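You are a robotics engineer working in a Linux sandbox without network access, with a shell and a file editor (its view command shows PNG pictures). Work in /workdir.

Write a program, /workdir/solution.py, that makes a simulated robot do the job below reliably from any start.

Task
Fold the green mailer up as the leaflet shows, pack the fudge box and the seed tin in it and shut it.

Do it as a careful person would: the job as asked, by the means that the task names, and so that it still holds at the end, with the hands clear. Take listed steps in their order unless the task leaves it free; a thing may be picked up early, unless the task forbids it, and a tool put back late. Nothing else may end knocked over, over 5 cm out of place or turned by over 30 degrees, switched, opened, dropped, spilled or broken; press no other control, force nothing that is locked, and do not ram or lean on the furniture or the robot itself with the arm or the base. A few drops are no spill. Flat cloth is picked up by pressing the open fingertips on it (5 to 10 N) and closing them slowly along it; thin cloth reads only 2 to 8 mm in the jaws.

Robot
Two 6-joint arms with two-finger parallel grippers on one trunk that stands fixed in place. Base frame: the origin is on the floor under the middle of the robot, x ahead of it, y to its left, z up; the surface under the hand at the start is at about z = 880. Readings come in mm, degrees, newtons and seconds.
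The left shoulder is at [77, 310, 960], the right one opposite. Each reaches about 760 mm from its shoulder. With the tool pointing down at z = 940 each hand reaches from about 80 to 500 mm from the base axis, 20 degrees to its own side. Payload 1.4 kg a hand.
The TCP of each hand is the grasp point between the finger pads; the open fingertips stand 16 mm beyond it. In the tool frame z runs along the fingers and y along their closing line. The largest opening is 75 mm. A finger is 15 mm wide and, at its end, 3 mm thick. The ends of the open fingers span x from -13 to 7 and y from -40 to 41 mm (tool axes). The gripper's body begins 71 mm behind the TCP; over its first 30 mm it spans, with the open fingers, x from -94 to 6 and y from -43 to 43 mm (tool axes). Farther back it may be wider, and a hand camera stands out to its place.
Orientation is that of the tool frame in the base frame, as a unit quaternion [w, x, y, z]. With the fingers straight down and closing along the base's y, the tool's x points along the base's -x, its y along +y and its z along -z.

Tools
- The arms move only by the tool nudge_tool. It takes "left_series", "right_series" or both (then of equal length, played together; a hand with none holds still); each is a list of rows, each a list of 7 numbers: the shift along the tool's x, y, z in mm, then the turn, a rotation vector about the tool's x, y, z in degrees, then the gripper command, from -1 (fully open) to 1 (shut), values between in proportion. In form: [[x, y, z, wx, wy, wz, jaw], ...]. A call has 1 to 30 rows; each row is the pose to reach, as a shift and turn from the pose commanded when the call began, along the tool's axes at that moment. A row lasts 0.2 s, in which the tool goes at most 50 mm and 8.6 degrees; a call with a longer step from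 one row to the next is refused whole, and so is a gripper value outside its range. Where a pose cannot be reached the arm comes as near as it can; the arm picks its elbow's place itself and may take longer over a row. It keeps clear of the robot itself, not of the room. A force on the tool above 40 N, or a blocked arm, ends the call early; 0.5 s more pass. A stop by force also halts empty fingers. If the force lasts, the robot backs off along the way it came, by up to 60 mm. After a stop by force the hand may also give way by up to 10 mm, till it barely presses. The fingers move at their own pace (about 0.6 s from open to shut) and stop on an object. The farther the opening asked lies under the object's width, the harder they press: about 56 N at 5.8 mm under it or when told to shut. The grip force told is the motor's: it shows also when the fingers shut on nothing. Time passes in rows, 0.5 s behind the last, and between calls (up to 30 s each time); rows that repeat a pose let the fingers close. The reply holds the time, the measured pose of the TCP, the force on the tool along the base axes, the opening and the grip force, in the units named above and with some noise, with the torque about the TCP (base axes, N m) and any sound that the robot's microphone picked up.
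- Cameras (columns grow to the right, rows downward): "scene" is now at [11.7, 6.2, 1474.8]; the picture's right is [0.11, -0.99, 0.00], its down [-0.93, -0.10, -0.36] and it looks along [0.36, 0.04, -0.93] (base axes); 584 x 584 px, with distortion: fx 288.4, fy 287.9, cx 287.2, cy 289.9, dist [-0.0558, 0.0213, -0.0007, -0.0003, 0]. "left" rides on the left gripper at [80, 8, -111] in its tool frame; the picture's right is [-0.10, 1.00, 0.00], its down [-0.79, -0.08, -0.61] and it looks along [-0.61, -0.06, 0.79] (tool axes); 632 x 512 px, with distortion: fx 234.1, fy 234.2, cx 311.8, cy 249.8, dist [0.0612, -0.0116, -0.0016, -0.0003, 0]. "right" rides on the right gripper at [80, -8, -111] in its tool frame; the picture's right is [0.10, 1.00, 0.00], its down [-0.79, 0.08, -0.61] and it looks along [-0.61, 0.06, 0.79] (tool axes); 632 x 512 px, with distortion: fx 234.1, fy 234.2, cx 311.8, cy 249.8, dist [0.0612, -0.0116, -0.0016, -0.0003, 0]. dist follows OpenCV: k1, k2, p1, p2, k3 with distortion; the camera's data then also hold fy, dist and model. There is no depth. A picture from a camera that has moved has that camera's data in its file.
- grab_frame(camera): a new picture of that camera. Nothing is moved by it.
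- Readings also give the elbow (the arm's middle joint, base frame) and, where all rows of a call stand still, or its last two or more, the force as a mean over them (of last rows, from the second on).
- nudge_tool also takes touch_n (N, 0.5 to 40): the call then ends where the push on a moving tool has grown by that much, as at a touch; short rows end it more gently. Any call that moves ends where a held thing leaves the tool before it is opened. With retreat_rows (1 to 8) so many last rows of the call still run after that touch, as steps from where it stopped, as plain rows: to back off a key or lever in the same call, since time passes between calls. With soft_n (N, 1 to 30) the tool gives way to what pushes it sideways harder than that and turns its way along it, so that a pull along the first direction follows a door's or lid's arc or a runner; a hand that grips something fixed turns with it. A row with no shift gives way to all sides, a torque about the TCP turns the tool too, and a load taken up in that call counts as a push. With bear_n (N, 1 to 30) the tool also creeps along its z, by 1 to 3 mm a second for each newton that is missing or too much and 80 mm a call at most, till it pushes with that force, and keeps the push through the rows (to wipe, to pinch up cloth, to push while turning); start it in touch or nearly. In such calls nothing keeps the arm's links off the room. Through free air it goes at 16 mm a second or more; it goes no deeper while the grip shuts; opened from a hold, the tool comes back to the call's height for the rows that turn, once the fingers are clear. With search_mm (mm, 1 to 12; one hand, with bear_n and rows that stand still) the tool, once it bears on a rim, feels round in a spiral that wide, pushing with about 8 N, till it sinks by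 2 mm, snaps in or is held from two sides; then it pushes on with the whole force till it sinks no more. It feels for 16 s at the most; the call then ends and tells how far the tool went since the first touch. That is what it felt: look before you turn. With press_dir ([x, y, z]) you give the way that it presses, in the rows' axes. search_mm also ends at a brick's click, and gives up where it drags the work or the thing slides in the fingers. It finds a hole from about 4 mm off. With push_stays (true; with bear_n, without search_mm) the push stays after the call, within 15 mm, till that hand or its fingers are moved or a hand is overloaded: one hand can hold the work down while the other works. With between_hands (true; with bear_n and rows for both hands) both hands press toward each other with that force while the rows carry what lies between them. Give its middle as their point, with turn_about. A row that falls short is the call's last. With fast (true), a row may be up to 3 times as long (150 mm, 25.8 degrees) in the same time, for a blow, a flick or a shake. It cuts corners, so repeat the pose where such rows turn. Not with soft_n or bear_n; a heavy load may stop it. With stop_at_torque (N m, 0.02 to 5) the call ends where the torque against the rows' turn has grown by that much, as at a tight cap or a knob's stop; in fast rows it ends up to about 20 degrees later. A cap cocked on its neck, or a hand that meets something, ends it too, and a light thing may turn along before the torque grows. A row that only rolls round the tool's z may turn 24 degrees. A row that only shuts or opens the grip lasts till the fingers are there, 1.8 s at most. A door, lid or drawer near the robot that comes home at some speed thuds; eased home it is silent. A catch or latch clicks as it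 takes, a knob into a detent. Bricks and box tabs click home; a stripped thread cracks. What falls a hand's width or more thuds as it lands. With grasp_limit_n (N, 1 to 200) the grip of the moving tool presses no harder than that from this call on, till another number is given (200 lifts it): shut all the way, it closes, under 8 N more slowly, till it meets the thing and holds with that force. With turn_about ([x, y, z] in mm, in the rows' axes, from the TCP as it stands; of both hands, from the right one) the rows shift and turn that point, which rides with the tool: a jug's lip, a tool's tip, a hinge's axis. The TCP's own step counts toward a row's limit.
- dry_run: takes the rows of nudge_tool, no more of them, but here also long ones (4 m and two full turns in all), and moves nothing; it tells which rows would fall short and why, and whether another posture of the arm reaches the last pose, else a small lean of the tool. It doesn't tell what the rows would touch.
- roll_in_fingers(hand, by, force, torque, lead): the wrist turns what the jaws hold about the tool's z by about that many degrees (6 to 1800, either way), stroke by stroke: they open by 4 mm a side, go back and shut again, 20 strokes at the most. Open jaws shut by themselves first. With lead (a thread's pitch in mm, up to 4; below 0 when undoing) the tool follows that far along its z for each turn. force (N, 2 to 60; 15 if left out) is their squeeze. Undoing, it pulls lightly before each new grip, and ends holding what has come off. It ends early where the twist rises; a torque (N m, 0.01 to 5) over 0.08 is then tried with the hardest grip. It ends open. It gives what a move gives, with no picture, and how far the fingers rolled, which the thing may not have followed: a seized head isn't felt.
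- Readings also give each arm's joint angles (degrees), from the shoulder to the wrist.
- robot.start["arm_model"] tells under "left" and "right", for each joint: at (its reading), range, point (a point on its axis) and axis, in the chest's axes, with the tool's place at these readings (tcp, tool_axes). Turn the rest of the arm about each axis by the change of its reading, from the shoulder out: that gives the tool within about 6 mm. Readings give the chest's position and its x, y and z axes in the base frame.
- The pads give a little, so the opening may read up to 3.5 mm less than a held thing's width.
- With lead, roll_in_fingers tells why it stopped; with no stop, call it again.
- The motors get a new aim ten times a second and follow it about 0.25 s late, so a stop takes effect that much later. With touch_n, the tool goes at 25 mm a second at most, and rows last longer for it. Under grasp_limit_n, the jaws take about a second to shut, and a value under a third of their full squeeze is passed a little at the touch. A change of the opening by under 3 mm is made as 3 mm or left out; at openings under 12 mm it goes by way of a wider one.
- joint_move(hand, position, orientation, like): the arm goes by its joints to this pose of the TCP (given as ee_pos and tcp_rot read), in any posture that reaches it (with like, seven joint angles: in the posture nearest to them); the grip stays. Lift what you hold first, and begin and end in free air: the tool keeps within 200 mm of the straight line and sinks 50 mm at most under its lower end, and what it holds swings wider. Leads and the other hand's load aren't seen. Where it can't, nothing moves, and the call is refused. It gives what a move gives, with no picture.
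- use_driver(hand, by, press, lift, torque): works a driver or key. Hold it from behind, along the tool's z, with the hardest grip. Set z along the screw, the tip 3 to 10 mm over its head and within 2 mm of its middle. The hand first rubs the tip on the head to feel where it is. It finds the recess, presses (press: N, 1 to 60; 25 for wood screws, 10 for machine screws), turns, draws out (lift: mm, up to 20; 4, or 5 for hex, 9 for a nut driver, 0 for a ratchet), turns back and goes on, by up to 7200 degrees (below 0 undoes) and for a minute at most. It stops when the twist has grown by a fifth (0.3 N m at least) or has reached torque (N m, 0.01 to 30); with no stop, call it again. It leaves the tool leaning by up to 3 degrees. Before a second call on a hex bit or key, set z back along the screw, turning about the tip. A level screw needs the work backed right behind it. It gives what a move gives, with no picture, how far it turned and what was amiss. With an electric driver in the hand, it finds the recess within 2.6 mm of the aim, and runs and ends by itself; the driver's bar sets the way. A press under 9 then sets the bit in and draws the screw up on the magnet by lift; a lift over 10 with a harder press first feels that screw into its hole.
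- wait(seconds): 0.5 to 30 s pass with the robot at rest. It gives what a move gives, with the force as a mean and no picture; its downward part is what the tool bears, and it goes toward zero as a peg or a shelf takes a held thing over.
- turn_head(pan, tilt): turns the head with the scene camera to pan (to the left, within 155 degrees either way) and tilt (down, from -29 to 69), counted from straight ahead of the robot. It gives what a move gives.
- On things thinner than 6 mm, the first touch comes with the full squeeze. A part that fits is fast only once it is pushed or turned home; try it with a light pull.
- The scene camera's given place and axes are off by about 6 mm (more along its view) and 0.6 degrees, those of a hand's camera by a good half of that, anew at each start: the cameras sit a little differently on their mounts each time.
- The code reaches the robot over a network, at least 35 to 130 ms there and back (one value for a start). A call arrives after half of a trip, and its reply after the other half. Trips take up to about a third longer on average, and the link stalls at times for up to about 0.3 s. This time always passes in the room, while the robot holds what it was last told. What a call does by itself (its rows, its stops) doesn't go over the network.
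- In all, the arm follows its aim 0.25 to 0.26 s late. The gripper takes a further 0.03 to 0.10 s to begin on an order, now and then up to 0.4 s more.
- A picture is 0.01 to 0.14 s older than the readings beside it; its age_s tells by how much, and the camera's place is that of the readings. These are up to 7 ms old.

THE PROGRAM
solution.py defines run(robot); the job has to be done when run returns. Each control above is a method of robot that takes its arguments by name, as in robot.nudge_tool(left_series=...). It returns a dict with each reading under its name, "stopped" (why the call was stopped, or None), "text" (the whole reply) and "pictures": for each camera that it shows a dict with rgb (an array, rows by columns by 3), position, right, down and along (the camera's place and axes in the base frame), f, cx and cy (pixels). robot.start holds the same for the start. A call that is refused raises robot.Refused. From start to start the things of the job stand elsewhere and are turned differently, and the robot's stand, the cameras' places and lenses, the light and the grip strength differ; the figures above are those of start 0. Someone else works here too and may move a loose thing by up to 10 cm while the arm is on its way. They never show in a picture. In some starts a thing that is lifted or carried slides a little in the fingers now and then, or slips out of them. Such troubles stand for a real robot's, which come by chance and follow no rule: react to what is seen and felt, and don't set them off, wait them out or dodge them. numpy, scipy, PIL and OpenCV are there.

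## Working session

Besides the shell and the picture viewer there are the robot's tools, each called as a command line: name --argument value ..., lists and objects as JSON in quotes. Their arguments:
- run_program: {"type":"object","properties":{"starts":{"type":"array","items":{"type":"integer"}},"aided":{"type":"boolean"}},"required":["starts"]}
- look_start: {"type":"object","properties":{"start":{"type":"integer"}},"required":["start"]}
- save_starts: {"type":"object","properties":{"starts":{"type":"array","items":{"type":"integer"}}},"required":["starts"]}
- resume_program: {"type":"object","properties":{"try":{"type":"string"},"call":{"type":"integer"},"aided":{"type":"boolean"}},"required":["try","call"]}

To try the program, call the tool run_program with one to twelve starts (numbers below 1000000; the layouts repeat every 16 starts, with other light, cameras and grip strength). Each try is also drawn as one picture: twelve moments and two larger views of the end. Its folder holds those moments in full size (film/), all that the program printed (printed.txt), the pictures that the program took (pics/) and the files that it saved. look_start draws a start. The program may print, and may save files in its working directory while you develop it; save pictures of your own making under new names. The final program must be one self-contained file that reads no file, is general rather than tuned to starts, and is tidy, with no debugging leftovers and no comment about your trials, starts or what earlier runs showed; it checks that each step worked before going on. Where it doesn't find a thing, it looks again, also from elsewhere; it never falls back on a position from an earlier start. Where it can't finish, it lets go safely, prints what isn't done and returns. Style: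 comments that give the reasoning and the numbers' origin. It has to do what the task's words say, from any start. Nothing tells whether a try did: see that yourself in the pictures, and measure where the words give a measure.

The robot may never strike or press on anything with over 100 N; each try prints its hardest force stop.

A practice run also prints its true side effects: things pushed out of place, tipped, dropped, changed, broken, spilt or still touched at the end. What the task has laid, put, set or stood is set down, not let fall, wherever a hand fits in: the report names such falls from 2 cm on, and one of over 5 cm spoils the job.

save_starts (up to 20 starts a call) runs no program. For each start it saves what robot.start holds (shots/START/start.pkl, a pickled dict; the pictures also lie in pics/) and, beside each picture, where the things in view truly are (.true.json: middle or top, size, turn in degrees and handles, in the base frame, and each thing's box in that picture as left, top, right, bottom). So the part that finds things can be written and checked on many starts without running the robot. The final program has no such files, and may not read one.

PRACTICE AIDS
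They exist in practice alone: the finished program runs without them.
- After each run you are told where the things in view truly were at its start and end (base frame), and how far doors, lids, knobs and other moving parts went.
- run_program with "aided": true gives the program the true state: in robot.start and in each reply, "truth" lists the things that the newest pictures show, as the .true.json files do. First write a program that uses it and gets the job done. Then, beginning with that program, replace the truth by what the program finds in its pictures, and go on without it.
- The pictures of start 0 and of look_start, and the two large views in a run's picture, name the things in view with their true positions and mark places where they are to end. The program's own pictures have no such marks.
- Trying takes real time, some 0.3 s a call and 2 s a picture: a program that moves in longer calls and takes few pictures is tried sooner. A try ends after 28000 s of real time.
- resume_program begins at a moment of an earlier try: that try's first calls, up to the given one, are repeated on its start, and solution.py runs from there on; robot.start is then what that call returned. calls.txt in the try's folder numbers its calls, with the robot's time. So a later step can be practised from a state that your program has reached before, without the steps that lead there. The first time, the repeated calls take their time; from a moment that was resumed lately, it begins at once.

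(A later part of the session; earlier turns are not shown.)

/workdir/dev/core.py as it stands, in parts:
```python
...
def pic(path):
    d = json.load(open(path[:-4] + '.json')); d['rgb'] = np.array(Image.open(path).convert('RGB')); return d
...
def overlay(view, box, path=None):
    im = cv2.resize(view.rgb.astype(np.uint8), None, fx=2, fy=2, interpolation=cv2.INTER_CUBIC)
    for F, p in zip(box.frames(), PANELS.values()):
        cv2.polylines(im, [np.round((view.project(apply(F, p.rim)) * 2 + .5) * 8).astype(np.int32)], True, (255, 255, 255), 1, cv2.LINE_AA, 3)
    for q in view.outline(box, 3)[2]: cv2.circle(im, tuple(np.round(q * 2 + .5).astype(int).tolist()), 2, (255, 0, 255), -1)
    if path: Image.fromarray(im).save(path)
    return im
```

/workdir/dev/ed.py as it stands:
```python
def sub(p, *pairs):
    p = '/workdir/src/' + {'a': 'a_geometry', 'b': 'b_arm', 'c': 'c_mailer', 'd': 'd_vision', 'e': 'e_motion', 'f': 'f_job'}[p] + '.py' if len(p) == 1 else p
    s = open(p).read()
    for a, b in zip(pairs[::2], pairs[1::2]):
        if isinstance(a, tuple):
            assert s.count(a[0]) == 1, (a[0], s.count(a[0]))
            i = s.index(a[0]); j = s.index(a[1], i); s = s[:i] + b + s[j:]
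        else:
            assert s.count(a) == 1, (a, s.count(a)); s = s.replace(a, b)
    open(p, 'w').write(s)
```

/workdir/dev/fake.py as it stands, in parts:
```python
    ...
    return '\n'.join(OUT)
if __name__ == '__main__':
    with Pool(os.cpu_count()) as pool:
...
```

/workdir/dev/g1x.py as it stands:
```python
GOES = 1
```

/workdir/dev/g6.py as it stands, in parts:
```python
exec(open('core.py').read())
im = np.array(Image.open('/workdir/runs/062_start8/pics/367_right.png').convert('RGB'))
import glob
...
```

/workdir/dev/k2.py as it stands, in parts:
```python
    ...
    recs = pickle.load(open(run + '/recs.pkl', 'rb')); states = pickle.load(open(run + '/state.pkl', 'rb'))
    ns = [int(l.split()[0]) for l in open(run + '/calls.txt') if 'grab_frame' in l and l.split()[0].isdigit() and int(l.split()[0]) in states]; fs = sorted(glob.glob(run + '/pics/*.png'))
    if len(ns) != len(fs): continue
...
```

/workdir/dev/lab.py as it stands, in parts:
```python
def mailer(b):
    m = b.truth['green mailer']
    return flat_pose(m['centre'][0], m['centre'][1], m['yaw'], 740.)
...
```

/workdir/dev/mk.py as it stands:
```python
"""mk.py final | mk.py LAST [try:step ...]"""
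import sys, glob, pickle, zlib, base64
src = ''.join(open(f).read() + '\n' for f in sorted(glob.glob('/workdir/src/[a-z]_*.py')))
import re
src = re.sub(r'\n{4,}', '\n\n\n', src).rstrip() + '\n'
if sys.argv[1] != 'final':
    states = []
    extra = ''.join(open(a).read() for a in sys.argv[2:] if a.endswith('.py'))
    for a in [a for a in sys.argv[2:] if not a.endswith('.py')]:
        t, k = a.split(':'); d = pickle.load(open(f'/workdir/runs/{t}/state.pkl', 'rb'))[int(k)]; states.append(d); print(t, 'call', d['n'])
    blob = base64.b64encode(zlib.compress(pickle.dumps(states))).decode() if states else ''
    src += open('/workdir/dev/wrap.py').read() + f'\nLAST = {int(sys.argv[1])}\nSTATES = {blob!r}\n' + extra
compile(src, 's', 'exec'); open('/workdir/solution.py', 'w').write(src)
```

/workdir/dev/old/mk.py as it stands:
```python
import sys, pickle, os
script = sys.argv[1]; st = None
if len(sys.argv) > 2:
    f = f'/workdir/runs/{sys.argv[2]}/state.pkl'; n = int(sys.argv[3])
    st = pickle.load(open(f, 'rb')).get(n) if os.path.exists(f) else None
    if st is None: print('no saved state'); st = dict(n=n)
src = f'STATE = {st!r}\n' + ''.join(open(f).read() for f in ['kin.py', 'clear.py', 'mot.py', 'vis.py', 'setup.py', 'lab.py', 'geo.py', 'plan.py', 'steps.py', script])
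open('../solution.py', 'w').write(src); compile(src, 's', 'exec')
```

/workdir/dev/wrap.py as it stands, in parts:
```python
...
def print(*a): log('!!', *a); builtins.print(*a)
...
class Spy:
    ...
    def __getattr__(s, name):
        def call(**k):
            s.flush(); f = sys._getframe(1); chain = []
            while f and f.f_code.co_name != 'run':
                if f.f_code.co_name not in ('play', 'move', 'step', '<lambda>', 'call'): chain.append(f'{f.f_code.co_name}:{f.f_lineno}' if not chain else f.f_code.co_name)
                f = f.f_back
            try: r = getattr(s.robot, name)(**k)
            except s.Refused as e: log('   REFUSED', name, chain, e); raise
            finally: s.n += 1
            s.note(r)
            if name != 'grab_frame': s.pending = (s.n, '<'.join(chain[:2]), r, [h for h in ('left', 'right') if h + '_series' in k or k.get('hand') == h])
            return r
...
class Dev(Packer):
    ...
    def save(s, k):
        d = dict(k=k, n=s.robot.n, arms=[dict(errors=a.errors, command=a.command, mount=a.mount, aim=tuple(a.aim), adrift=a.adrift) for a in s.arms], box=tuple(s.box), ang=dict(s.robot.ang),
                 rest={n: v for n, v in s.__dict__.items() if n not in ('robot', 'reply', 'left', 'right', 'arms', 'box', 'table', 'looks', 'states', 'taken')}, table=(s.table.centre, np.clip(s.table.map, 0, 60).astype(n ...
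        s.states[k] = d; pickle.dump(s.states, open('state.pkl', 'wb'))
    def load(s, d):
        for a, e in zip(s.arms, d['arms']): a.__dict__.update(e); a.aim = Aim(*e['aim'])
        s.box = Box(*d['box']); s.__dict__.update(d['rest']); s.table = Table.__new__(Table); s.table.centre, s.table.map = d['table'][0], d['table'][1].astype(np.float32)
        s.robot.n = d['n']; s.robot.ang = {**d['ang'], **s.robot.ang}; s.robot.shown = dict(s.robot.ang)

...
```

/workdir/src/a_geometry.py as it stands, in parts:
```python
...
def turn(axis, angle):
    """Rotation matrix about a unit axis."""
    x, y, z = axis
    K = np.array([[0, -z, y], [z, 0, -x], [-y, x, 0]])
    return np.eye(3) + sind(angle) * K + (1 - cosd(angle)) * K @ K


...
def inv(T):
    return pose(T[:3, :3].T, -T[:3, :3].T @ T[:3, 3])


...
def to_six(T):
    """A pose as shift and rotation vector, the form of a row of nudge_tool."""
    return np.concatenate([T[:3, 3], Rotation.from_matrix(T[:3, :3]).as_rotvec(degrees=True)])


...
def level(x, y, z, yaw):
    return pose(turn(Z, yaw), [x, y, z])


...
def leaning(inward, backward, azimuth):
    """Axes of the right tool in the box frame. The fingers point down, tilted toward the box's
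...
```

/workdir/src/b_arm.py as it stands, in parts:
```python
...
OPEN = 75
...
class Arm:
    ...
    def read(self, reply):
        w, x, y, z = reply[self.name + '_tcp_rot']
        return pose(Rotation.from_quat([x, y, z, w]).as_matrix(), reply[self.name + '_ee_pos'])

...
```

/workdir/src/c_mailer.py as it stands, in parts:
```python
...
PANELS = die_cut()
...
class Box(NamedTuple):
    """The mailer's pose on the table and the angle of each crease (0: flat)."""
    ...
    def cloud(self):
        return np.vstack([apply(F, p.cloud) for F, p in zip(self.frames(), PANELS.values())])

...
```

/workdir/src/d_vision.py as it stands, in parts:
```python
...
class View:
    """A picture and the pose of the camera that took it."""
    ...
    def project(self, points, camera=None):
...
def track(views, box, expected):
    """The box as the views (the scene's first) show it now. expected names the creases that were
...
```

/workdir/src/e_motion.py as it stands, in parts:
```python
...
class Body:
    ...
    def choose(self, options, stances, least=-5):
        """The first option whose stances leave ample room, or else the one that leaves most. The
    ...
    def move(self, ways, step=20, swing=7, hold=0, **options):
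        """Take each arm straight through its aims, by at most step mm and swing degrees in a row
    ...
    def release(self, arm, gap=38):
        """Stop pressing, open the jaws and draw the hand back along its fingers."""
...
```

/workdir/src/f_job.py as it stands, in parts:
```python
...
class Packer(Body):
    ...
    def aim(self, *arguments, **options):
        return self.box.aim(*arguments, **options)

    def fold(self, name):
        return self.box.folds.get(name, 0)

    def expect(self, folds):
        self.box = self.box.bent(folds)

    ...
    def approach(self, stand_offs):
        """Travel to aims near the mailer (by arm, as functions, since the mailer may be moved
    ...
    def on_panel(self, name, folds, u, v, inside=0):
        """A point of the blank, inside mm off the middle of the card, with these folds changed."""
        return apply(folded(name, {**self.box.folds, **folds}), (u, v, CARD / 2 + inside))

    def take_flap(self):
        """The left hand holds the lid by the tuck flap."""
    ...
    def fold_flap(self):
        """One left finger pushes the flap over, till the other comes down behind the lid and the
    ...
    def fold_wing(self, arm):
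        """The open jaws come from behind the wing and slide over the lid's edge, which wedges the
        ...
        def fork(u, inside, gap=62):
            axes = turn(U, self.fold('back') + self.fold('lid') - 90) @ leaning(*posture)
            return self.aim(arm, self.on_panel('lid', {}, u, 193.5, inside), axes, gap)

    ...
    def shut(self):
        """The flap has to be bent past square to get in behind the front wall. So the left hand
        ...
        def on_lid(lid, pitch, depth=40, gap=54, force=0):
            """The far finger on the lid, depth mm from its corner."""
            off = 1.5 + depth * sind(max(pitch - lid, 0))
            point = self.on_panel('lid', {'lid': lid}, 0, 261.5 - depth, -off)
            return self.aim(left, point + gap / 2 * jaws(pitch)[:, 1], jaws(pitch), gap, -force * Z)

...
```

```bash
cd /workdir/dev; export OMP_NUM_THREADS=1 OPENBLAS_NUM_THREADS=1; cat > e_.py <<'E'
from ed import sub
sub('f', ('    def fold_wing(self, arm):', '    def shut(self):'), '''    def fork(self, arm, u, inside, gap=62, lid=None):
        """The aim of jaws that reach over the lid's edge from the side."""
        lid = self.fold('lid') if lid is None else lid
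        posture = (75, 0, 180) if arm is self.right else (55, 0, 0)
        return self.aim(arm, self.on_panel('lid', {'lid': lid}, u, 193.5, inside),
                        turn(U, self.fold('back') + lid - 90) @ leaning(*posture), gap)

    def take_wing(self, arm):
        """The open jaws come from behind the wing and slide over the lid's edge, which wedges the
        wing in; shut, they press it flat against the lid."""
        self.approach({arm: lambda: self.fork(arm, 180, -48)})
        self.expect({arm.name + ' wing': 170})
        self.move({arm: [self.fork(arm, *at) for at in ((140, -48), (130, -10), (100, 8))]}, step=18)
        self.move({arm: [self.fork(arm, 68, 8)]}, step=12)
        self.move({arm: [self.fork(arm, 68, 2, 0)]}, hold=3)

    def leave_wing(self, arm):
        """Pressed flat for some seconds, the wing springs back to about 100 degrees."""
        self.expect({arm.name + ' wing': 100})
        self.move({arm: [self.fork(arm, *at) for at in [(68, 2)] * 3 + [(110, 8), (160, 0)]]}, step=16)

    def fold_lid_edges(self):
        left, right = self.left, self.right
        self.take_flap()
        self.take_wing(right)
        self.release(left)
        self.take_wing(left)
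        self.move({left: [left.aim]}, hold=15)
        self.leave_wing(left)
        self.fold_flap()
        # A push on the upright lid would only slide the mailer. Held as it is now, the lid can be
        # swung forward, and then keeps a slant on which a finger can bear down.
        most = self.choose((55, 50, 45, 40), lambda lid: [{right: self.fork(right, 68, 2, 0, lid)}], 0, 1)
        rest = 0.6 * most - 6
        self.move({right: [self.fork(right, 68, 2, 0, lid)
                           for lid in np.linspace(self.fold('lid'), most, 7)[1:]]}, hold=6)
        self.move({right: [self.fork(right, 68, 2, 0, lid) for lid in np.linspace(most, rest, 4)[1:]]})
        self.expect({'lid': rest})
        self.leave_wing(right)

    def lid_edges_in(self):
        return (min(self.fold('left wing'), self.fold('right wing')) > 86 and self.fold('flap') > 48
                and self.fold('lid') > 12)

''', '''            return on_lid(lid, np.interp(lid, [0, 20, 45], [28, 20, -5]),
                          np.interp(lid, [0, 45], [7, 20]), OPEN)''', '''            return on_lid(lid, np.interp(lid, [20, 46], [20, -5]),
                          np.interp(lid, [start, 46], [6, 22]), OPEN)''', "start = min(self.fold('lid'), 45) - 6", "start = min(self.fold('lid'), 45) - 7")
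sub('e', 'def choose(self, options, stances, least=-5):', 'def choose(self, options, stances, least=-5, ample=10):', 'if most > 10:', 'if most > ample:')
E
python3 e_.py; python3 mk.py 10 062_start8:9 g1x.py
```

```text
062_start8 call 299
```

resume_program --try "062_start8" --call 299 --aided true

```text
start 8: the program ran to its end; ended at 480 s after 65 calls; force stops 0; side effects: none; picture: runs/065_start8/film.png
truly, at the start (base frame, mm): green mailer middle [329.0, 183.0, 741.0], turned -98.0 degrees; fudge box middle [489.0, -235.0, 759.0], turned -169.0 degrees; green mailer inside top [333.0, 183.0, 743.0], turned -98.0 degrees; seed tin middle [476.0, -136.0, 758.0], turned -176.0 degrees; coffee bean beaker middle [340.0, -650.0, 920.0], turned 90.0 degrees; sponge middle [485.0, -555.0, 896.0]; green mailer right outer wall middle [310.0, 43.0, 741.0], turned to 0.0 degrees (shut 90.0, open 0.0); green mailer front wall middle [231.0, 196.0, 741.0], turned to 0.0 degrees (shut 90.0, open 0.0); green mailer right front ear middle [214.0, 62.0, 741.0], turned to -0.0 degrees (shut 90.0, open 0.0); green mailer back wall middle [427.0, 170.0, 741.0], turned to -0.0 degrees (shut 90.0, open 0.0); green mailer right wall top middle [305.0, 8.0, 741.0], turned to 0.0 degrees (shut 90.0, open 0.0); green mailer right back ear middle [408.0, 37.0, 741.0], turned to 0.0 degrees (shut 90.0, open 0.0); green mailer right inner wall middle [301.0, -27.0, 741.0], turned to 0.0 degrees (shut 90.0, open 0.0); green mailer left outer wall middle [347.0, 323.0, 741.0], turned to 0.0 degrees (shut 90.0, open 0.0); green mailer left front ear middle [250.0, 330.0, 741.0], turned to -0.0 degrees (shut 90.0, open 0.0); green mailer lid middle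 [523.0, 157.0, 741.0], turned to 0.0 degrees (shut 90.0, open 0.0)
truly, at the end (base frame, mm): green mailer middle [388.0, 86.0, 741.0], turned -91.0 degrees; fudge box middle [379.0, 120.0, 753.0], turned -179.0 degrees; green mailer right wall top middle [387.0, -19.0, 807.0], turned to 79.3 degrees (shut 90.0, open 0.0); green mailer left wall top middle [389.0, 191.0, 807.0], turned to 80.3 degrees (shut 90.0, open 0.0); green mailer right lid wing middle [384.0, -5.0, 791.0], turned to 103.2 degrees (shut 90.0, open 0.0); green mailer right outer wall middle [387.0, -22.0, 774.0], turned to 89.7 degrees (shut 90.0, open 0.0); green mailer right inner wall middle [387.0, -15.0, 776.0], turned to 100.0 degrees (shut 90.0, open 0.0); green mailer left lid wing middle [386.0, 179.0, 791.0], turned to 99.5 degrees (shut 90.0, open 0.0); gift board middle [482.0, -186.0, 744.0], turned -172.0 degrees; green mailer left outer wall middle [389.0, 195.0, 774.0], turned to 89.7 degrees (shut 90.0, open 0.0); green mailer left inner wall middle [389.0, 187.0, 776.0], turned to 98.9 degrees (shut 90.0, open 0.0); green mailer lid middle [389.0, 86.0, 814.0], turned to 82.1 degrees (shut 90.0, open 0.0); green mailer tuck flap middle [325.0, 87.0, 793.0], turned to 96.6 degrees (shut 90.0, open 0.0); green mailer front wall middle [321.0, 87.0, 774.0], turned to 89.8 degrees (shut 90.0, open 0.0); green mailer back wall middle [454.0, 85.0, 774.0], turned to 91.1 degrees (shut 90.0, open 0.0); green mailer leaflet middle [771.0, 78.0, 873.0], turned -87.0 degrees
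truly, parts that move: green mailer right outer wall turns from 90 (shut) to 0 (open) degrees: 0 at the start, 0 to 90.9 on the way, 89.7 at the end; green mailer front wall turns from 90 (shut) to 0 (open) degrees: 0 at the start, 0 to 151.7 on the way, 89.8 at the end; green mailer right front ear turns from 90 (shut) to 0 (open) degrees: -0 at the start, -47.3 to 156.2 on the way, 89.6 at the end; green mailer back wall turns from 90 (shut) to 0 (open) degrees: -0 at the start, -0 to 91.2 on the way, 91.1 at the end; green mailer right wall top turns from 90 (shut) to 0 (open) degrees: 0 at the start, -0.5 to 98.8 on the way, 79.3 at the end; green mailer right back ear turns from 90 (shut) to 0 (open) degrees: 0 at the start, -1.2 to 159.9 on the way, 89.6 at the end; green mailer right inner wall turns from 90 (shut) to 0 (open) degrees: 0 at the start, 0 to 111.8 on the way, 100 at the end; green mailer left outer wall turns from 90 (shut) to 0 (open) degrees: 0 at the start, 0 to 90.4 on the way, 89.7 at the end
```

```bash
cd /workdir; dev/lg | grep -v 'travel:' | tail -32
```

```text
[320 420] fold_lid_edges:1512<counted l[-70 63 127] d[2 1 2] F[-2 -2 1] w6.0 M[384 76 742]-86
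[321 423] leave_wing:1504<fold_lid_edges l[-160 67 130] d[0 -1 -1] F[2 -3 1] w62.4 M[384 77 742]-87 LW=100
   look 325 approach moved[-1.6  0.8  0.7] err[0.2 0.1 0.6] FL=-9/1 LFE=80/90 LBE=81/90 LW=103/100 RFE=81/90 RBE=81/90 RWT=90/79 6s
[326 427] fold_flap:1478<fold_lid_edges l[-48 109 244] d[2 -2 -2] F[-2 7 3] w55.2 M[384 78 742]-87 FL=5
[327 428] fold_flap:1481<fold_lid_edges l[-48 85 243] d[2 -1 2] F[-4 9 1] w54.9 r[72 69 128] d[-1 -3 0] F[3 -8 -1] w5.7 M[386 76 742]-84 LI=2 FL=14
[328 429] fold_flap:1481<fold_lid_edges l[-49 63 230] d[3 -6 0] F[-3 8 5] w54.8 r[71 67 127] d[0 -1 1] F[4 -8 0] w5.8 M[386 76 742]-83 FL=48
[329 430] fold_flap:1481<fold_lid_edges l[-49 52 200] d[3 -6 1] F[-1 2 8] w55.0 r[71 65 128] d[0 0 1] F[2 -2 0] w5.7 M[385 76 742]-84 FL=102
[330 431] fold_flap:1481<fold_lid_edges l[-49 49 189] d[2 -4 -2] F[-2 -1 9] w49.9 r[71 65 128] d[0 1 1] F[1 -2 0] w5.5 M[383 77 742]-85 LI=1 FL=115
[331 432] fold_flap:1481<fold_lid_edges l[-46 49 189] d[0 -4 -12] F[-7 -2 16] w39.9 r[72 66 127] d[-1 0 1] F[2 -1 1] w5.5 M[386 76 742]-86
[332 434] fold_flap:1482<fold_lid_edges l[-46 49 189] d[0 -4 -12] F[-6 -1 16] w39.9
[333 436] fold_flap:1483<fold_lid_edges l[-46 37 266] d[0 0 0] F[-1 2 -1] w57.9 M[384 77 742]-87 FL=66
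[334 440] fold_lid_edges:1519<counted r[68 16 103] d[0 1 -1] F[1 -2 4] w5.4 M[388 82 742]-89 BA=91 LI=51
[335 442] fold_lid_edges:1521<counted r[67 38 123] d[1 1 -1] F[-1 0 0] w5.2 M[388 84 742]-89 LI=25
[336 445] leave_wing:1504<fold_lid_edges r[159 42 120] d[1 -1 2] F[-2 -1 -2] w62.2 M[389 85 741]-89 LI=23 RW=104
   look 341 step moved[-5.6  5.3 -1.9] err[1.2 0.  0.7] LI=25/23 FL=63/66 LFE=81/90 LBE=82/90 RFE=82/90 RBE=81/90 RWT=89/79 RW=100/104 6s
== 10 shut the lid from call 341 t=448
   look 346 approach moved[-2.9  0.6 -0. ] err[-1.6  0.6  0.6] LFE=80/90 LBE=81/90 RFE=83/90 RBE=83/90 RWT=88/79 5s
[347 458] shut:1562<counted l[0 -12 171] d[0 1 0] F[0 -1 1] w74.8 r[25 70 42] d[0 1 0] F[2 -7 0] w0.0 M[388 85 741]-89
[348 459] shut:1564<counted l[0 -20 166] d[0 -1 -1] F[-1 -2 0] w74.8
[349 460] shut:1564<counted l[0 -29 162] d[0 -3 -2] F[-1 -3 0] w74.8 LI=28
[350 461] shut:1564<counted l[1 -35 157] d[-1 -4 -2] F[0 -3 0] w74.8 LI=33
[351 462] shut:1564<counted l[1 -41 151] d[-1 -5 -2] F[-3 -3 0] w74.8 LI=38
[352 462] shut:1564<counted l[1 -46 145] d[-1 -6 -2] F[0 0 2] w74.8 M[387 85 741]-89 LI=43
[353 464] shut:1565<counted l[2 -45 119] d[-2 0 -4] F[1 1 5] w69.0 M[386 85 741]-89 LI=54 FL=70
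[354 465] shut:1567<counted l[1 -37 120] d[-1 0 -2] F[1 1 1] w61.0 r[25 67 40] d[0 4 2] F[-1 8 -2] w0.0 M[385 85 741]-89 FL=85
[355 466] shut:1567<counted l[0 -34 107] d[0 0 -2] F[2 0 2] w49.6 r[24 67 42] d[1 4 0] F[2 -5 1] w0.0 M[386 86 741]-89 LI=60 FL=114
[356 468] shut:1567<counted l[0 -39 91] d[0 0 -2] F[-2 -5 1] w40.9 r[24 70 42] d[1 1 0] F[1 -2 1] w0.0 M[389 86 741]-90 LI=69
[357 469] shut:1567<counted l[0 -40 80] d[0 -1 -3] F[-1 -3 4] w49.2 r[24 70 42] d[1 1 0] F[-1 5 0] w0.0 LI=73 FL=111
[358 474] shut:1569<counted l[0 -49 74] d[0 -3 -6] F[-5 -3 29] w53.7 M[388 86 741]-91 LI=82 FL=96
[359 476] shut:1571<counted l[0 -52 128] d[0 0 1] F[-1 -2 -2] w54.3 r[60 103 70] d[-1 -1 0] F[-1 4 0] w0.0
   look 364 step moved[ 1.3 -1.4 -2.1] err[0.7 0.2 0.5] LI=83/82 FL=91/97 LFE=81/90 LBE=81/90 RFE=84/90 RBE=84/90 RWT=88/79 6s
FAILED RuntimeError: no more goes ['step:1676', 'step:904', 'counted:1674']
```

```bash
cd /workdir; for s in 8 5 12 2; do echo "#### $s"; awk '/^== 5/{f=1} f{print; n++} /roll_over.*lock_right/{r++} r>=7||n>40{exit}' runs/062_start$s/log.txt | grep -v 'travel:' | sed -E 's/<lock_right_side//; s/<counted//' | cut -c1-215 | tail -n +5; done
```

```text
#### 8
   look 188 approach moved[-1.5  0.8  0.1] err[1.2 0.4 0.2] 6s
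[189 260] raise_side:1259 l[-81 -73 37] d[1 0 0] F[-2 2 2] w2.2 r[267 -21 29] d[-2 1 1] F[1 -2 3] w0.0 M[390 174 762]-88/11 FR=78 LOW=11
[190 261] raise_side:1261 r[222 -20 29] d[0 0 1] F[2 -1 2] w0.0
[191 263] raise_side:1268 l[-75 -74 30] d[1 1 0] F[0 1 10] w2.2 r[96 -21 114] d[1 1 -1] F[3 -4 1] w0.0 M[390 173 742]-88 ROW=91 RFE=93 RWT=8 RBE=92 RIW=7 LOW=1
[192 265] raise_side:1269 l[-74 -67 31] d[1 0 0] F[0 -1 4] w2.2 r[91 -18 85] d[5 -2 -7] F[1 0 5] w63.1 M[391 173 741]-88 FR=91 RFE=90 RWT=26 RBE=95 RIW=19
[193 267] release:841 l[-102 -67 87] d[0 1 2] F[1 -1 -1] w38.2
   look 197 approach moved[-1.4  0.4  1.1] err[ 0.8 -1.2  0.2] RBE=87/95 ROW=89/90 RWT=27/27 RIW=20/19 5s
[198 272] pinch:980 l[-109 48 62] d[-1 0 -1] F[0 0 3] w1.9
[199 274] lock_right_side:1311 l[-109 23 45] d[0 -1 0] F[0 -1 4] w1.9 M[392 174 741]-89 RBE=90
   look 202 lock_right_side moved[-1.7  1.6 -0.8] err[ 0.1 -0.7  0.4] BA=91/62 5s
[203 276] roll_over:1278 r[84 -21 45] d[-1 1 0] F[4 -2 3] w60.3 M[393 175 741]-89 RWT=85
[204 278] roll_over:1280 r[89 -19 19] d[3 -1 -4] F[4 -3 4] w37.0 M[392 176 741]-89 RWT=99 RIW=51
[205 279] roll_over:1283 r[92 -19 13] d[7 -1 -3] F[3 -2 1] w31.0 M[392 177 741]-89 RIW=61
[206 281] roll_over:1284 r[100 -19 13] d[2 -1 -3] F[-4 4 4] w8.4 M[392 178 741]-89 RWT=68 RIW=112 LBE=86
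[207 283] roll_over:1288 r[102 -19 4] d[3 -1 5] F[1 -2 6] w9.4 RWT=77 RIW=103
[208 285] roll_over:1290 r[106 -20 23] d[-1 0 2] F[-3 2 -1] w30.4
[209 287] release:841 r[104 -39 83] d[1 0 4] F[-2 3 -1] w38.4
[210 289] release:841 l[-111 -18 97] d[0 -1 -1] F[-1 2 -2] w34.9 LBE=85
   look 215 step moved[-4.3  0.4 -0.4] err[-0.2 -0.4  0. ] FR=91/91 BA=83/84 RFE=86/90 RBE=82/90 RWT=85/78 RIW=101/102 5s
== 6 lock the left side from call 215 t=295
   look 219 approach moved[-0.8 -0.3 -0.1] err[-1.  -0.7 -0. ] RBE=83/90 RWT=85/78 4s
[220 302] pinch:980<hold_right_side r[105 -21 24] d[0 1 1] F[-2 2 0] w8.5 M[392 179 742]-89 RWT=79 RIW=101
[221 302] hold_right_side:1323<lock_left_side r[105 -21 23] d[0 1 2] F[-4 3 6] w8.5 M[392 179 741]-89
   look 225 approach moved[ 0.8  0.8 -0.1] err[ 0.8  0.  -0.2] RBE=83/90 RWT=86/79 5s
[226 308] push_wing_back:1335<lock_left_side l[-136 113 115] d[0 4 -1] F[1 -5 1] w0.0 M[399 178 741]-92 LI=-7 LW=-25
[227 310] push_wing_back:1336<lock_left_side l[-191 67 170] d[0 -1 -1] F[5 -5 -1] w0.0 M[398 178 741]-91 LI=-2 LW=-6
   look 231 lock_left_side moved[ 0.5  3.7 -1.3] err[ 0.3 -1.2  0.5] LI=-1/-2 LW=-7/-6 RBE=84/90 RWT=86/79 5s
   look 235 approach moved[-1.1  0.2  0. ] err[-0.8 -1.   0.5] RBE=83/90 RWT=86/79 5s
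#### 5
   look 162 approach moved[1.1 0.2 0.1] err[0.2 0.1 0.2] 6s
[163 224] raise_side:1259 l[-83 -73 37] d[0 0 -1] F[-1 0 6] w2.2 r[265 -23 30] d[0 3 0] F[0 -2 3] w0.0 M[386 135 763]-89/11 FR=78 LOW=11
[164 225] raise_side:1261 r[222 -22 31] d[0 2 -1] F[1 -1 3] w0.0
[165 227] raise_side:1268 l[-77 -74 30] d[1 1 0] F[-1 -3 15] w2.2 r[96 -21 113] d[1 1 0] F[4 -3 1] w0.0 M[387 133 742]-89 ROW=92 RBE=94 RWT=8 RFE=96 LOW=1 RIW=7
[166 229] raise_side:1269 l[-77 -66 32] d[1 0 -1] F[0 -2 6] w2.2 r[90 -19 85] d[5 -1 -7] F[2 0 6] w63.5 M[387 133 741]-89 FR=91 RWT=26 RFE=90 RIW=22
[167 230] release:841 l[-105 -67 88] d[1 2 1] F[0 1 -2] w38.1
   look 171 approach moved[-0.2  3.2  1.1] err[1.  1.3 0.4] RBE=90/95 ROW=87/90 RWT=30/27 RIW=20/23 5s
[172 236] pinch:980 l[-111 46 62] d[1 1 -1] F[0 -1 4] w1.9 LBE=83 LW=11
[173 239] lock_right_side:1311 l[-110 23 45] d[0 -1 0] F[0 -2 4] w1.9 M[389 134 741]-90 RBE=90 LBE=85
   look 176 lock_right_side moved[-2.1  0.8 -1. ] err[-0.1  0.1  0.4] BA=90/63 5s
[177 241] roll_over:1278 r[82 -22 46] d[1 2 0] F[4 -3 3] w60.5 M[389 136 741]-90 RWT=80 RIW=24
[178 242] roll_over:1280 r[88 -20 18] d[4 0 -3] F[5 -3 4] w39.1 M[389 137 741]-90 RWT=99 RIW=49
[179 243] roll_over:1283 r[93 -19 14] d[6 -1 -4] F[4 -3 4] w29.4 RIW=61
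[180 245] roll_over:1284 r[100 -20 14] d[2 0 -4] F[-3 2 6] w8.4 M[389 139 741]-90 ROW=90 RWT=69 RIW=111
[181 247] roll_over:1288 r[103 -20 6] d[2 0 3] F[-1 0 8] w9.3 RWT=80 RIW=100
   >> heard: click, click
[182 248] roll_over:1290 r[105 -20 23] d[0 0 2] F[-2 2 -2] w30.4
[183 250] release:841 r[104 -38 85] d[1 0 2] F[0 1 -2] w38.4
[184 252] release:841 l[-111 -10 105] d[1 1 0] F[0 0 -2] w35.0
   look 189 step moved[-4.   0.  -0.5] err[ 0.9  0.1 -0.1] FR=90/89 BA=89/91 RFE=86/90 RBE=85/90 RWT=85/80 RIW=101/99 5s
== 6 lock the left side from call 189 t=258
   look 193 approach moved[ 0.2 -0.8  0. ] err[ 1.1 -0.6 -0.1] 4s
[194 265] pinch:980<hold_right_side r[105 -21 27] d[0 1 -2] F[0 -1 1] w8.7 M[389 139 742]-90
[195 265] hold_right_side:1323<lock_left_side r[105 -21 26] d[0 1 -1] F[4 -5 9] w8.7 M[389 139 741]-90
   look 199 approach moved[-1.3  2.3 -0.4] err[-0.2  1.7 -0.4] 5s
[200 271] push_wing_back:1335<lock_left_side l[-134 101 120] d[-1 5 -1] F[1 -6 0] w0.0 M[394 139 741]-92 BA=85 LI=-8 LW=-22
[201 273] push_wing_back:1336<lock_left_side l[-191 53 169] d[0 1 1] F[2 -2 -1] w0.0 LI=-2 LW=-4
   look 205 lock_left_side moved[ 0.9  2.9 -1.3] err[ 0.7 -0.4  0.2] LI=-1/-2 LW=-6/-4 5s
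#### 12
   look 166 approach moved[-0.1 -1.4  0.3] err[-0.4 -1.  -0.1] 6s
[167 239] raise_side:1259 l[-83 -71 36] d[1 0 1] F[2 2 -1] w2.2 r[264 -20 32] d[1 0 -2] F[0 0 2] w0.0 M[387 135 762]-88/11 LOW=11 FR=78
[168 241] raise_side:1261 r[222 -21 31] d[0 1 -1] F[1 0 3] w0.0 M[388 135 762]-88/11
[169 243] raise_side:1268 l[-76 -73 29] d[1 2 2] F[-2 -1 9] w2.2 r[95 -19 114] d[1 -1 -1] F[3 -3 2] w0.0 M[388 133 742]-88 LOW=1 RFE=92 RIW=7 RWT=8 ROW=91 RBE=92
[170 244] raise_side:1269 l[-76 -65 30] d[1 1 1] F[-3 -2 5] w2.2 r[90 -18 85] d[6 -2 -7] F[2 0 4] w62.7 M[388 133 741]-88 RFE=90 RIW=19 RWT=26 FR=91 RBE=95
[171 246] release:841 l[-105 -63 87] d[1 0 1] F[1 0 -2] w38.1
   look 175 approach moved[-2.6  2.6  0.7] err[-1.   0.6  0.6] RBE=88/95 ROW=89/90 RWT=26/26 RIW=21/19 5s
[176 252] pinch:980 l[-108 49 63] d[0 0 -2] F[-1 0 3] w2.0 M[388 134 741]-88 LW=10
[177 254] lock_right_side:1311 l[-107 23 46] d[-1 -1 -1] F[-1 2 8] w2.0 M[391 135 741]-89 RBE=90 RW=-4
   look 180 lock_right_side moved[-2.3  1.7 -1. ] err[-1.4 -0.8  0.6] BA=90/92 6s
[181 256] roll_over:1278 r[82 -21 46] d[1 1 0] F[3 -3 3] w62.7 RIW=73 RWT=33 BA=92
[182 258] roll_over:1280 r[89 -19 17] d[3 -1 -2] F[1 0 1] w38.1 M[391 137 741]-89 RIW=118 RWT=32
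[183 259] roll_over:1283 r[92 -19 12] d[7 -1 -2] F[4 -3 2] w30.2 M[390 137 741]-89 RIW=130 RWT=29
[184 260] roll_over:1284 r[102 -18 10] d[0 -2 0] F[-4 3 0] w8.4 RIW=124 RWT=56
[185 262] roll_over:1288 r[103 -19 8] d[2 -1 1] F[-1 -1 12] w9.0 RIW=121 RWT=59
[186 264] roll_over:1290 r[101 -18 23] d[4 -2 2] F[-1 1 -2] w30.2 M[393 136 742]-88 RIW=116 RWT=46
[187 266] release:841 r[106 -39 85] d[-1 1 2] F[0 1 -2] w38.1 M[390 137 742]-89 RIW=75 RWT=30 ROW=58 RW=-2
[188 267] release:841 l[-108 -9 103] d[0 -1 2] F[0 4 -1] w35.0 M[390 137 741]-89 RBE=86
   look 193 step moved[-3.1 -0.3 -0.5] err[-2.5 -0.2  0.2] FR=91/90 BA=72/73 RFE=72/88 RBE=70/86 ROW=73/51 RWT=74/29 RIW=124/69 5s
   look 197 approach moved[3.5 0.1 0.2] err[ 1.1 -0.   0.4] RFE=72/88 RBE=70/86 RWT=72/29 RIW=122/69 5s
[198 281] pinch:980<hold_front l[-74 -68 30] d[-1 0 0] F[1 1 0] w2.2 M[390 137 742]-88 FR=88
[199 282] hold_front:1063 l[-75 -69 29] d[0 1 1] F[-1 -3 6] w2.2 M[390 137 741]-88
   look 203 approach moved[-1.   0.3  0.7] err[0.1 0.3 0. ] RFE=73/86 RBE=70/86 RWT=68/29 RIW=119/69 5s
[204 286] raise_side:1259 l[-82 -73 36] d[1 0 1] F[0 2 5] w2.2 r[264 -20 31] d[1 0 -1] F[1 -1 1] w0.0 M[390 140 762]-88/11 LOW=11 FR=78
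[205 287] raise_side:1261 r[221 -21 30] d[1 1 0] F[2 -2 3] w0.0
[206 289] raise_side:1268 l[-77 -75 29] d[2 3 1] F[0 -1 5] w2.2 r[95 -19 115] d[1 -1 -2] F[2 -4 0] w0.0 M[388 138 741]-89 LOW=1
[207 290] raise_side:1269 l[-76 -67 30] d[2 1 1] F[0 -2 3] w2.2 r[85 -21 93] d[11 1 -15] F[3 -2 10] w62.4 M[389 138 741]-88 RFE=89 RIW=80 RWT=32 FR=92 ROW=58 RBE=106
[208 292] release:841 l[-104 -65 88] d[1 0 1] F[1 0 -2] w38.1
   look 212 approach moved[-0.4 -1.3 -0.1] err[ 0.7 -0.  -0.1] RFE=67/88 RBE=70/107 ROW=97/58 RWT=30/32 RIW=17/80 5s
#### 2
   look 170 approach moved[-1.5 -1.4  0.4] err[ 0.7 -1.2  0.5] RFE=92/85 5s
[171 241] raise_side:1259 l[-81 -72 38] d[0 1 -1] F[1 2 1] w2.0 r[265 -20 31] d[0 0 -1] F[0 0 3] w0.0 M[387 135 763]-89/11 LOW=11 FR=78
[172 242] raise_side:1261 r[222 -21 30] d[0 1 0] F[1 0 3] w0.0
[173 244] raise_side:1268 l[-75 -74 30] d[1 3 1] F[-1 -1 11] w2.0 r[97 -20 114] d[0 0 -1] F[3 -4 1] w0.0 M[387 134 742]-88 RFE=91 LOW=1 ROW=90 RBE=91 RWT=7 RIW=6
[174 246] raise_side:1269 l[-74 -65 31] d[0 1 0] F[-1 -3 9] w2.0 r[91 -18 84] d[4 -2 -6] F[1 0 6] w62.9 M[388 134 741]-88 FR=92 RBE=95 RWT=27 RIW=18
[175 247] release:841 l[-103 -64 88] d[1 1 1] F[0 2 1] w38.0
   look 179 approach moved[-2.5  0.7  0.4] err[-0.8 -2.5 -0.1] ROW=88/90 RWT=27/27 RIW=21/19 5s
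[180 253] pinch:980 l[-109 48 61] d[0 0 -1] F[0 3 3] w2.0 LW=10
[181 255] lock_right_side:1311 l[-110 21 44] d[1 1 1] F[-1 2 6] w2.0 M[389 135 741]-89 BA=92 RBE=90 RW=-5
   look 184 lock_right_side moved[-1.3  1.1 -0.1] err[-1.1 -2.5  0.8] BA=91/92 6s
[185 257] roll_over:1278 r[82 -20 46] d[1 0 -1] F[2 -2 3] w62.9 FR=89 RWT=34 RW=-3 RIW=72
[186 258] roll_over:1280 r[88 -18 18] d[4 -2 -3] F[4 -3 3] w39.1 M[389 137 741]-89 RIW=116
[187 259] roll_over:1283 r[93 -17 11] d[6 -3 -1] F[4 -5 1] w29.0 M[388 138 741]-89 RWT=32 RIW=128
[188 261] roll_over:1284 r[101 -18 10] d[1 -2 0] F[-1 0 1] w8.4 RWT=55 RIW=124
[189 263] roll_over:1288 r[102 -19 6] d[3 -1 3] F[-2 0 8] w9.3 RWT=60 RIW=120
[190 264] roll_over:1290 r[101 -18 23] d[4 -2 2] F[-1 0 -2] w30.2 M[390 137 741]-88 RWT=47 RIW=117
[191 266] release:841 r[106 -38 85] d[-1 -1 2] F[-4 3 -2] w38.3 M[388 137 741]-89 RFE=86 ROW=57 RWT=30 RIW=75
[192 268] release:841 l[-110 -8 104] d[0 0 1] F[0 2 -1] w35.1 RBE=85
   look 197 step moved[-0.9  0.7 -0.7] err[-0.  -0.8  0.2] FR=88/88 BA=73/73 RFE=72/85 RBE=86/85 ROW=90/51 RWT=99/30 RIW=102/69 5s
== 6 lock the left side from call 197 t=274
   look 201 approach moved[-0.7 -1.4 -0.6] err[ 0.3 -1.2  0.6] RFE=71/85 ROW=91/51 RWT=100/30 RIW=102/69 5s
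[202 279] pinch:980<hold_right_side r[124 -12 41] d[-19 -8 -16] F[4 -2 29] w2.0 M[393 186 743]-87/1 RFE=67 LOW=-3 FR=73 ROW=1 RBE=83 RWT=-0 RIW=97
[203 280] hold_right_side:1323<lock_left_side r[126 -14 37] d[-21 -6 -12] F[5 0 29] w2.0
   look 207 approach moved[-48.7   2.2   1.7] err[-0.7 -5.5 -0.7] FR=91/73 ROW=93/1 RWT=99/-0 RIW=102/97 5s
   look 211 approach moved[-0.6 -0.8 -0.2] err[-1.3 -6.3 -1. ] FR=91/73 RBE=88/83 ROW=93/1 RWT=99/-0 5s
[212 288] push_wing_back:1335<lock_left_side l[-135 143 99] d[0 1 -1] F[3 -6 1] w0.0 LW=8 BA=46
[213 289] push_wing_back:1336<lock_left_side l[-190 98 161] d[-1 0 -1] F[4 -5 1] w0.0
   look 217 lock_left_side moved[1.7 1.3 1.6] err[ 0.4 -5.   0.6] FR=90/73 BA=62/53 LI=-16/-1 LW=-3/8 RBE=88/83 ROW=93/1 RWT=98/-0 5s
```

```bash
cd /workdir/dev; export OMP_NUM_THREADS=1 OPENBLAS_NUM_THREADS=1; cat > tr.py <<'E'
"""tr.py [-a] run dirs... : replay the recorded looks through the present tracker"""
exec(open('core.py').read())
import sys
from multiprocessing import Pool
SHORT = {n: 'TILT' if n == 'base' else ''.join(w[0] for w in n.split()).upper() if ' ' in n else n[:2].upper() for n in PANELS}
def looks_of(d):
    d = '/workdir/runs/' + d
    L = pickle.load(open(d + '/looks.pkl', 'rb'))
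    calls = [int(l.split()[0]) for l in open(d + '/calls.txt') if 'grab_frame' in l]
    files = sorted(f for f in glob.glob(d + '/pics/*.png') if not os.path.basename(f).startswith('000'))
    m = dict(zip(calls[::-1], files[::-1]))
    for l in L:
        l['files'] = [m[tag[0]] for tag, _ in l['views']]; l['dir'] = os.path.basename(d)
        assert all(tag[1] in f for (tag, _), f in zip(l['views'], l['files'])), (l['views'][0][0], l['files'])
    return L
def views_of(l):
    vs = [View(pic(f)) for f in l['files']]
    for v, (_, p) in zip(vs, l['views']): v.pose = p.copy()
    return vs
def true_box(l): return Box(level(*l['M']['centre'][:2], l['pose'][2, 3], l['M']['yaw']), {**l['truth'], 'base': l['M'].get('tilt', 0) if l['truth'].get('back', 0) < 40 else 0})
def report(l, box):
    e = to_six(inv(true_box(l).pose) @ box.pose)[[0, 1, 5]]
    bad = {k: (box.folds.get(k, 0), l['truth'].get(k, 0)) for k in PANELS if k != 'base' and abs(box.folds.get(k, 0) - l['truth'].get(k, 0)) > 11}
    return (np.abs(e) > [4, 4, 2]).any() or bad, f'{e} ' + ' '.join(f'{SHORT[k]}={a:.0f}/{b:.0f}' for k, (a, b) in bad.items())
def one(l):
    vs = views_of(l); t = time.process_time(); box = retrack(l, vs)
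    return l, box.pose, box.folds, time.process_time() - t
def retrack(l, vs):
    exp = {k: l['folds'].get(k, 0) for k in PANELS if l['folds'].get(k, 0) != l['seen'].get(k, 0)}
    return track(vs, Box(l['pose'], l['seen']), exp)
if __name__ == '__main__':
    args = [a for a in sys.argv[1:] if a[0] != '-']
    L = [l for d in args for l in looks_of(d.split(':')[0]) if l['M'] and (':' not in d or str(l['n']) in d.split(':')[1:]) and ('-a' in sys.argv or ':' in d or l['folds'] != l['seen'])]
    with Pool(2) as p: R = p.map(one, L)
    for l, pose_, folds, t in R:
        (b0, s0), (b1, s1) = report(l, Box(*l['out'])), report(l, Box(pose_, folds))
        if b0 or b1: print(l['dir'], l['n'], l['where'][:8], '| old', s0, '| new', s1 if s1 != s0 else 'same')
    print(len(R), 'looks; mean s', np.mean([r[3] for r in R]).round(2))
E
time python3 tr.py 062_start8 062_start5 062_start12 062_start2 062_start14 062_start3 061_start0 060_start0 063_start8 064_start8 065_start8 2>&1 | cut -c1-220
```

```text
062_start8 74 step | old [-0.4 -0.6 -0.4] FR=70/87 | new same
062_start8 202 lock_rig | old [ 0.1 -0.7  0.4] BA=91/62 | new same
062_start8 242 lock_lef | old [-1.8 -0.5  0.3] LWT=10/30 | new same
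062_start8 348 approach | old [-2.   1.8  0.1] LI=57/28 FL=88/108 | new same
062_start8 362 step | old [-0.7  0.5  0.3] LI=82/29 FL=91/69 | new same
062_start5 111 step | old [ 0.3 -0.6  0. ] BA=68/27 | new same
062_start5 176 lock_rig | old [-0.1  0.1  0.4] BA=90/63 | new same
062_start5 216 lock_lef | old [-0.3  0.7 -0.7] LWT=11/36 | new same
062_start5 231 step | old [ 0.4 -0.4 -0.4] LWT=23/80 LIW=59/99 | new same
062_start5 248 lock_lef | old [ 0.1  1.1 -0.5] LWT=26/80 LIW=52/99 | new same
062_start5 263 step | old [ 1.1 -0.1 -0.2] LWT=49/81 | new same
062_start12 193 step | old [-2.5 -0.2  0.2] RFE=72/88 RBE=70/86 ROW=73/51 RWT=74/29 RIW=124/69 | new same
062_start12 212 approach | old [ 0.7 -0.  -0.1] RFE=67/88 RBE=70/107 ROW=97/58 RIW=17/80 | new same
062_start12 217 lock_rig | old [ 1.5 -0.8  0.4] RFE=62/88 RBE=70/88 ROW=96/55 RIW=16/84 | new same
062_start12 226 step | old [-1.3  0.8  0. ] BA=72/92 RFE=71/87 RBE=42/86 ROW=96/51 RIW=25/69 | new same
062_start2 197 step | old [-0.  -0.8  0.2] RFE=72/85 ROW=90/51 RWT=99/30 RIW=102/69 | new same
062_start2 217 lock_lef | old [ 0.4 -5.   0.6] FR=90/73 LI=-16/-1 LW=-3/8 ROW=93/1 RWT=98/-0 | new same
062_start2 247 lock_lef | old [-2.3 -2.   0. ] RFE=72/90 ROW=94/13 RWT=98/9 RIW=101/68 | new same
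062_start2 257 lock_lef | old [-1.6 -2.1  0. ] RFE=72/90 ROW=92/13 RWT=98/9 RIW=101/68 | new same
062_start2 267 lock_lef | old [-1.6 -2.3  0.1] RFE=72/90 ROW=92/13 RWT=98/9 RIW=101/68 | new same
062_start2 278 lock_lef | old [ 0.1 -2.7  0.5] LFE=88/116 RFE=72/90 ROW=92/13 RWT=98/9 RIW=101/68 | new same
062_start2 289 step | old [-0.7 -2.4  0.3] LOW=92/54 LWT=102/21 LIW=118/34 RFE=72/85 ROW=92/13 RWT=98/9 RIW=101/68 | new [-0.5 -3.3  0.3] LOW=90/54 LWT=101/21 LIW=117/34 RFE=72/85 ROW=91/13 RWT=98/9 RIW=101/68
061_start0 181 lock_lef | old [ 2.   3.4 -0.6] LW=13/146 | new same
061_start0 196 step | old [ 0.1 -1.4  0.5] LW=13/63 | new [-0.1 -1.3  0.6] LW=13/63
064_start8 362 step | old [ 0.7 50.8  0.9] LI=62/8 | new same
75 looks; mean s 0.6
real	0m29.743s
user	0m51.709s
sys	0m0.563s
```

```bash
cd /workdir/dev; export OMP_NUM_THREADS=1 OPENBLAS_NUM_THREADS=1; cat > tv.py <<'E'
"""tv.py [-t|-n] dir:n ... overlay (old estimate; -t truth; -n new)"""
import sys
src = open('tr.py').read().split("if __name__")[0]; exec(src)
rows = []
for a in [a for a in sys.argv[1:] if a[0] != '-']:
    d, n = a.split(':'); l = [l for l in looks_of(d) if l['n'] == int(n)][0]; vs = views_of(l)
    box = true_box(l) if '-t' in sys.argv else retrack(l, vs) if '-n' in sys.argv else Box(*l['out'])
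    ims = []
    for v in vs:
        im = overlay(v, box); c = np.clip(v.project(box.cloud()) * 2, 0, [im.shape[1], im.shape[0]]); lo, hi = c.min(0) - 30, c.max(0) + 30; mid = (lo + hi) / 2; h = max((hi - lo).max() / 2, 60)
        ims.append(np.array(Image.fromarray(im).crop((*(mid - h).astype(int), *(mid + h).astype(int))).resize((430, 430), Image.LANCZOS)))
    rows.append(np.hstack(ims))
Image.fromarray(np.vstack(rows)).save('/tmp/v.png')
E
python3 tv.py 062_start8:74 062_start5:231 062_start5:216
```

```text
(no output)
```

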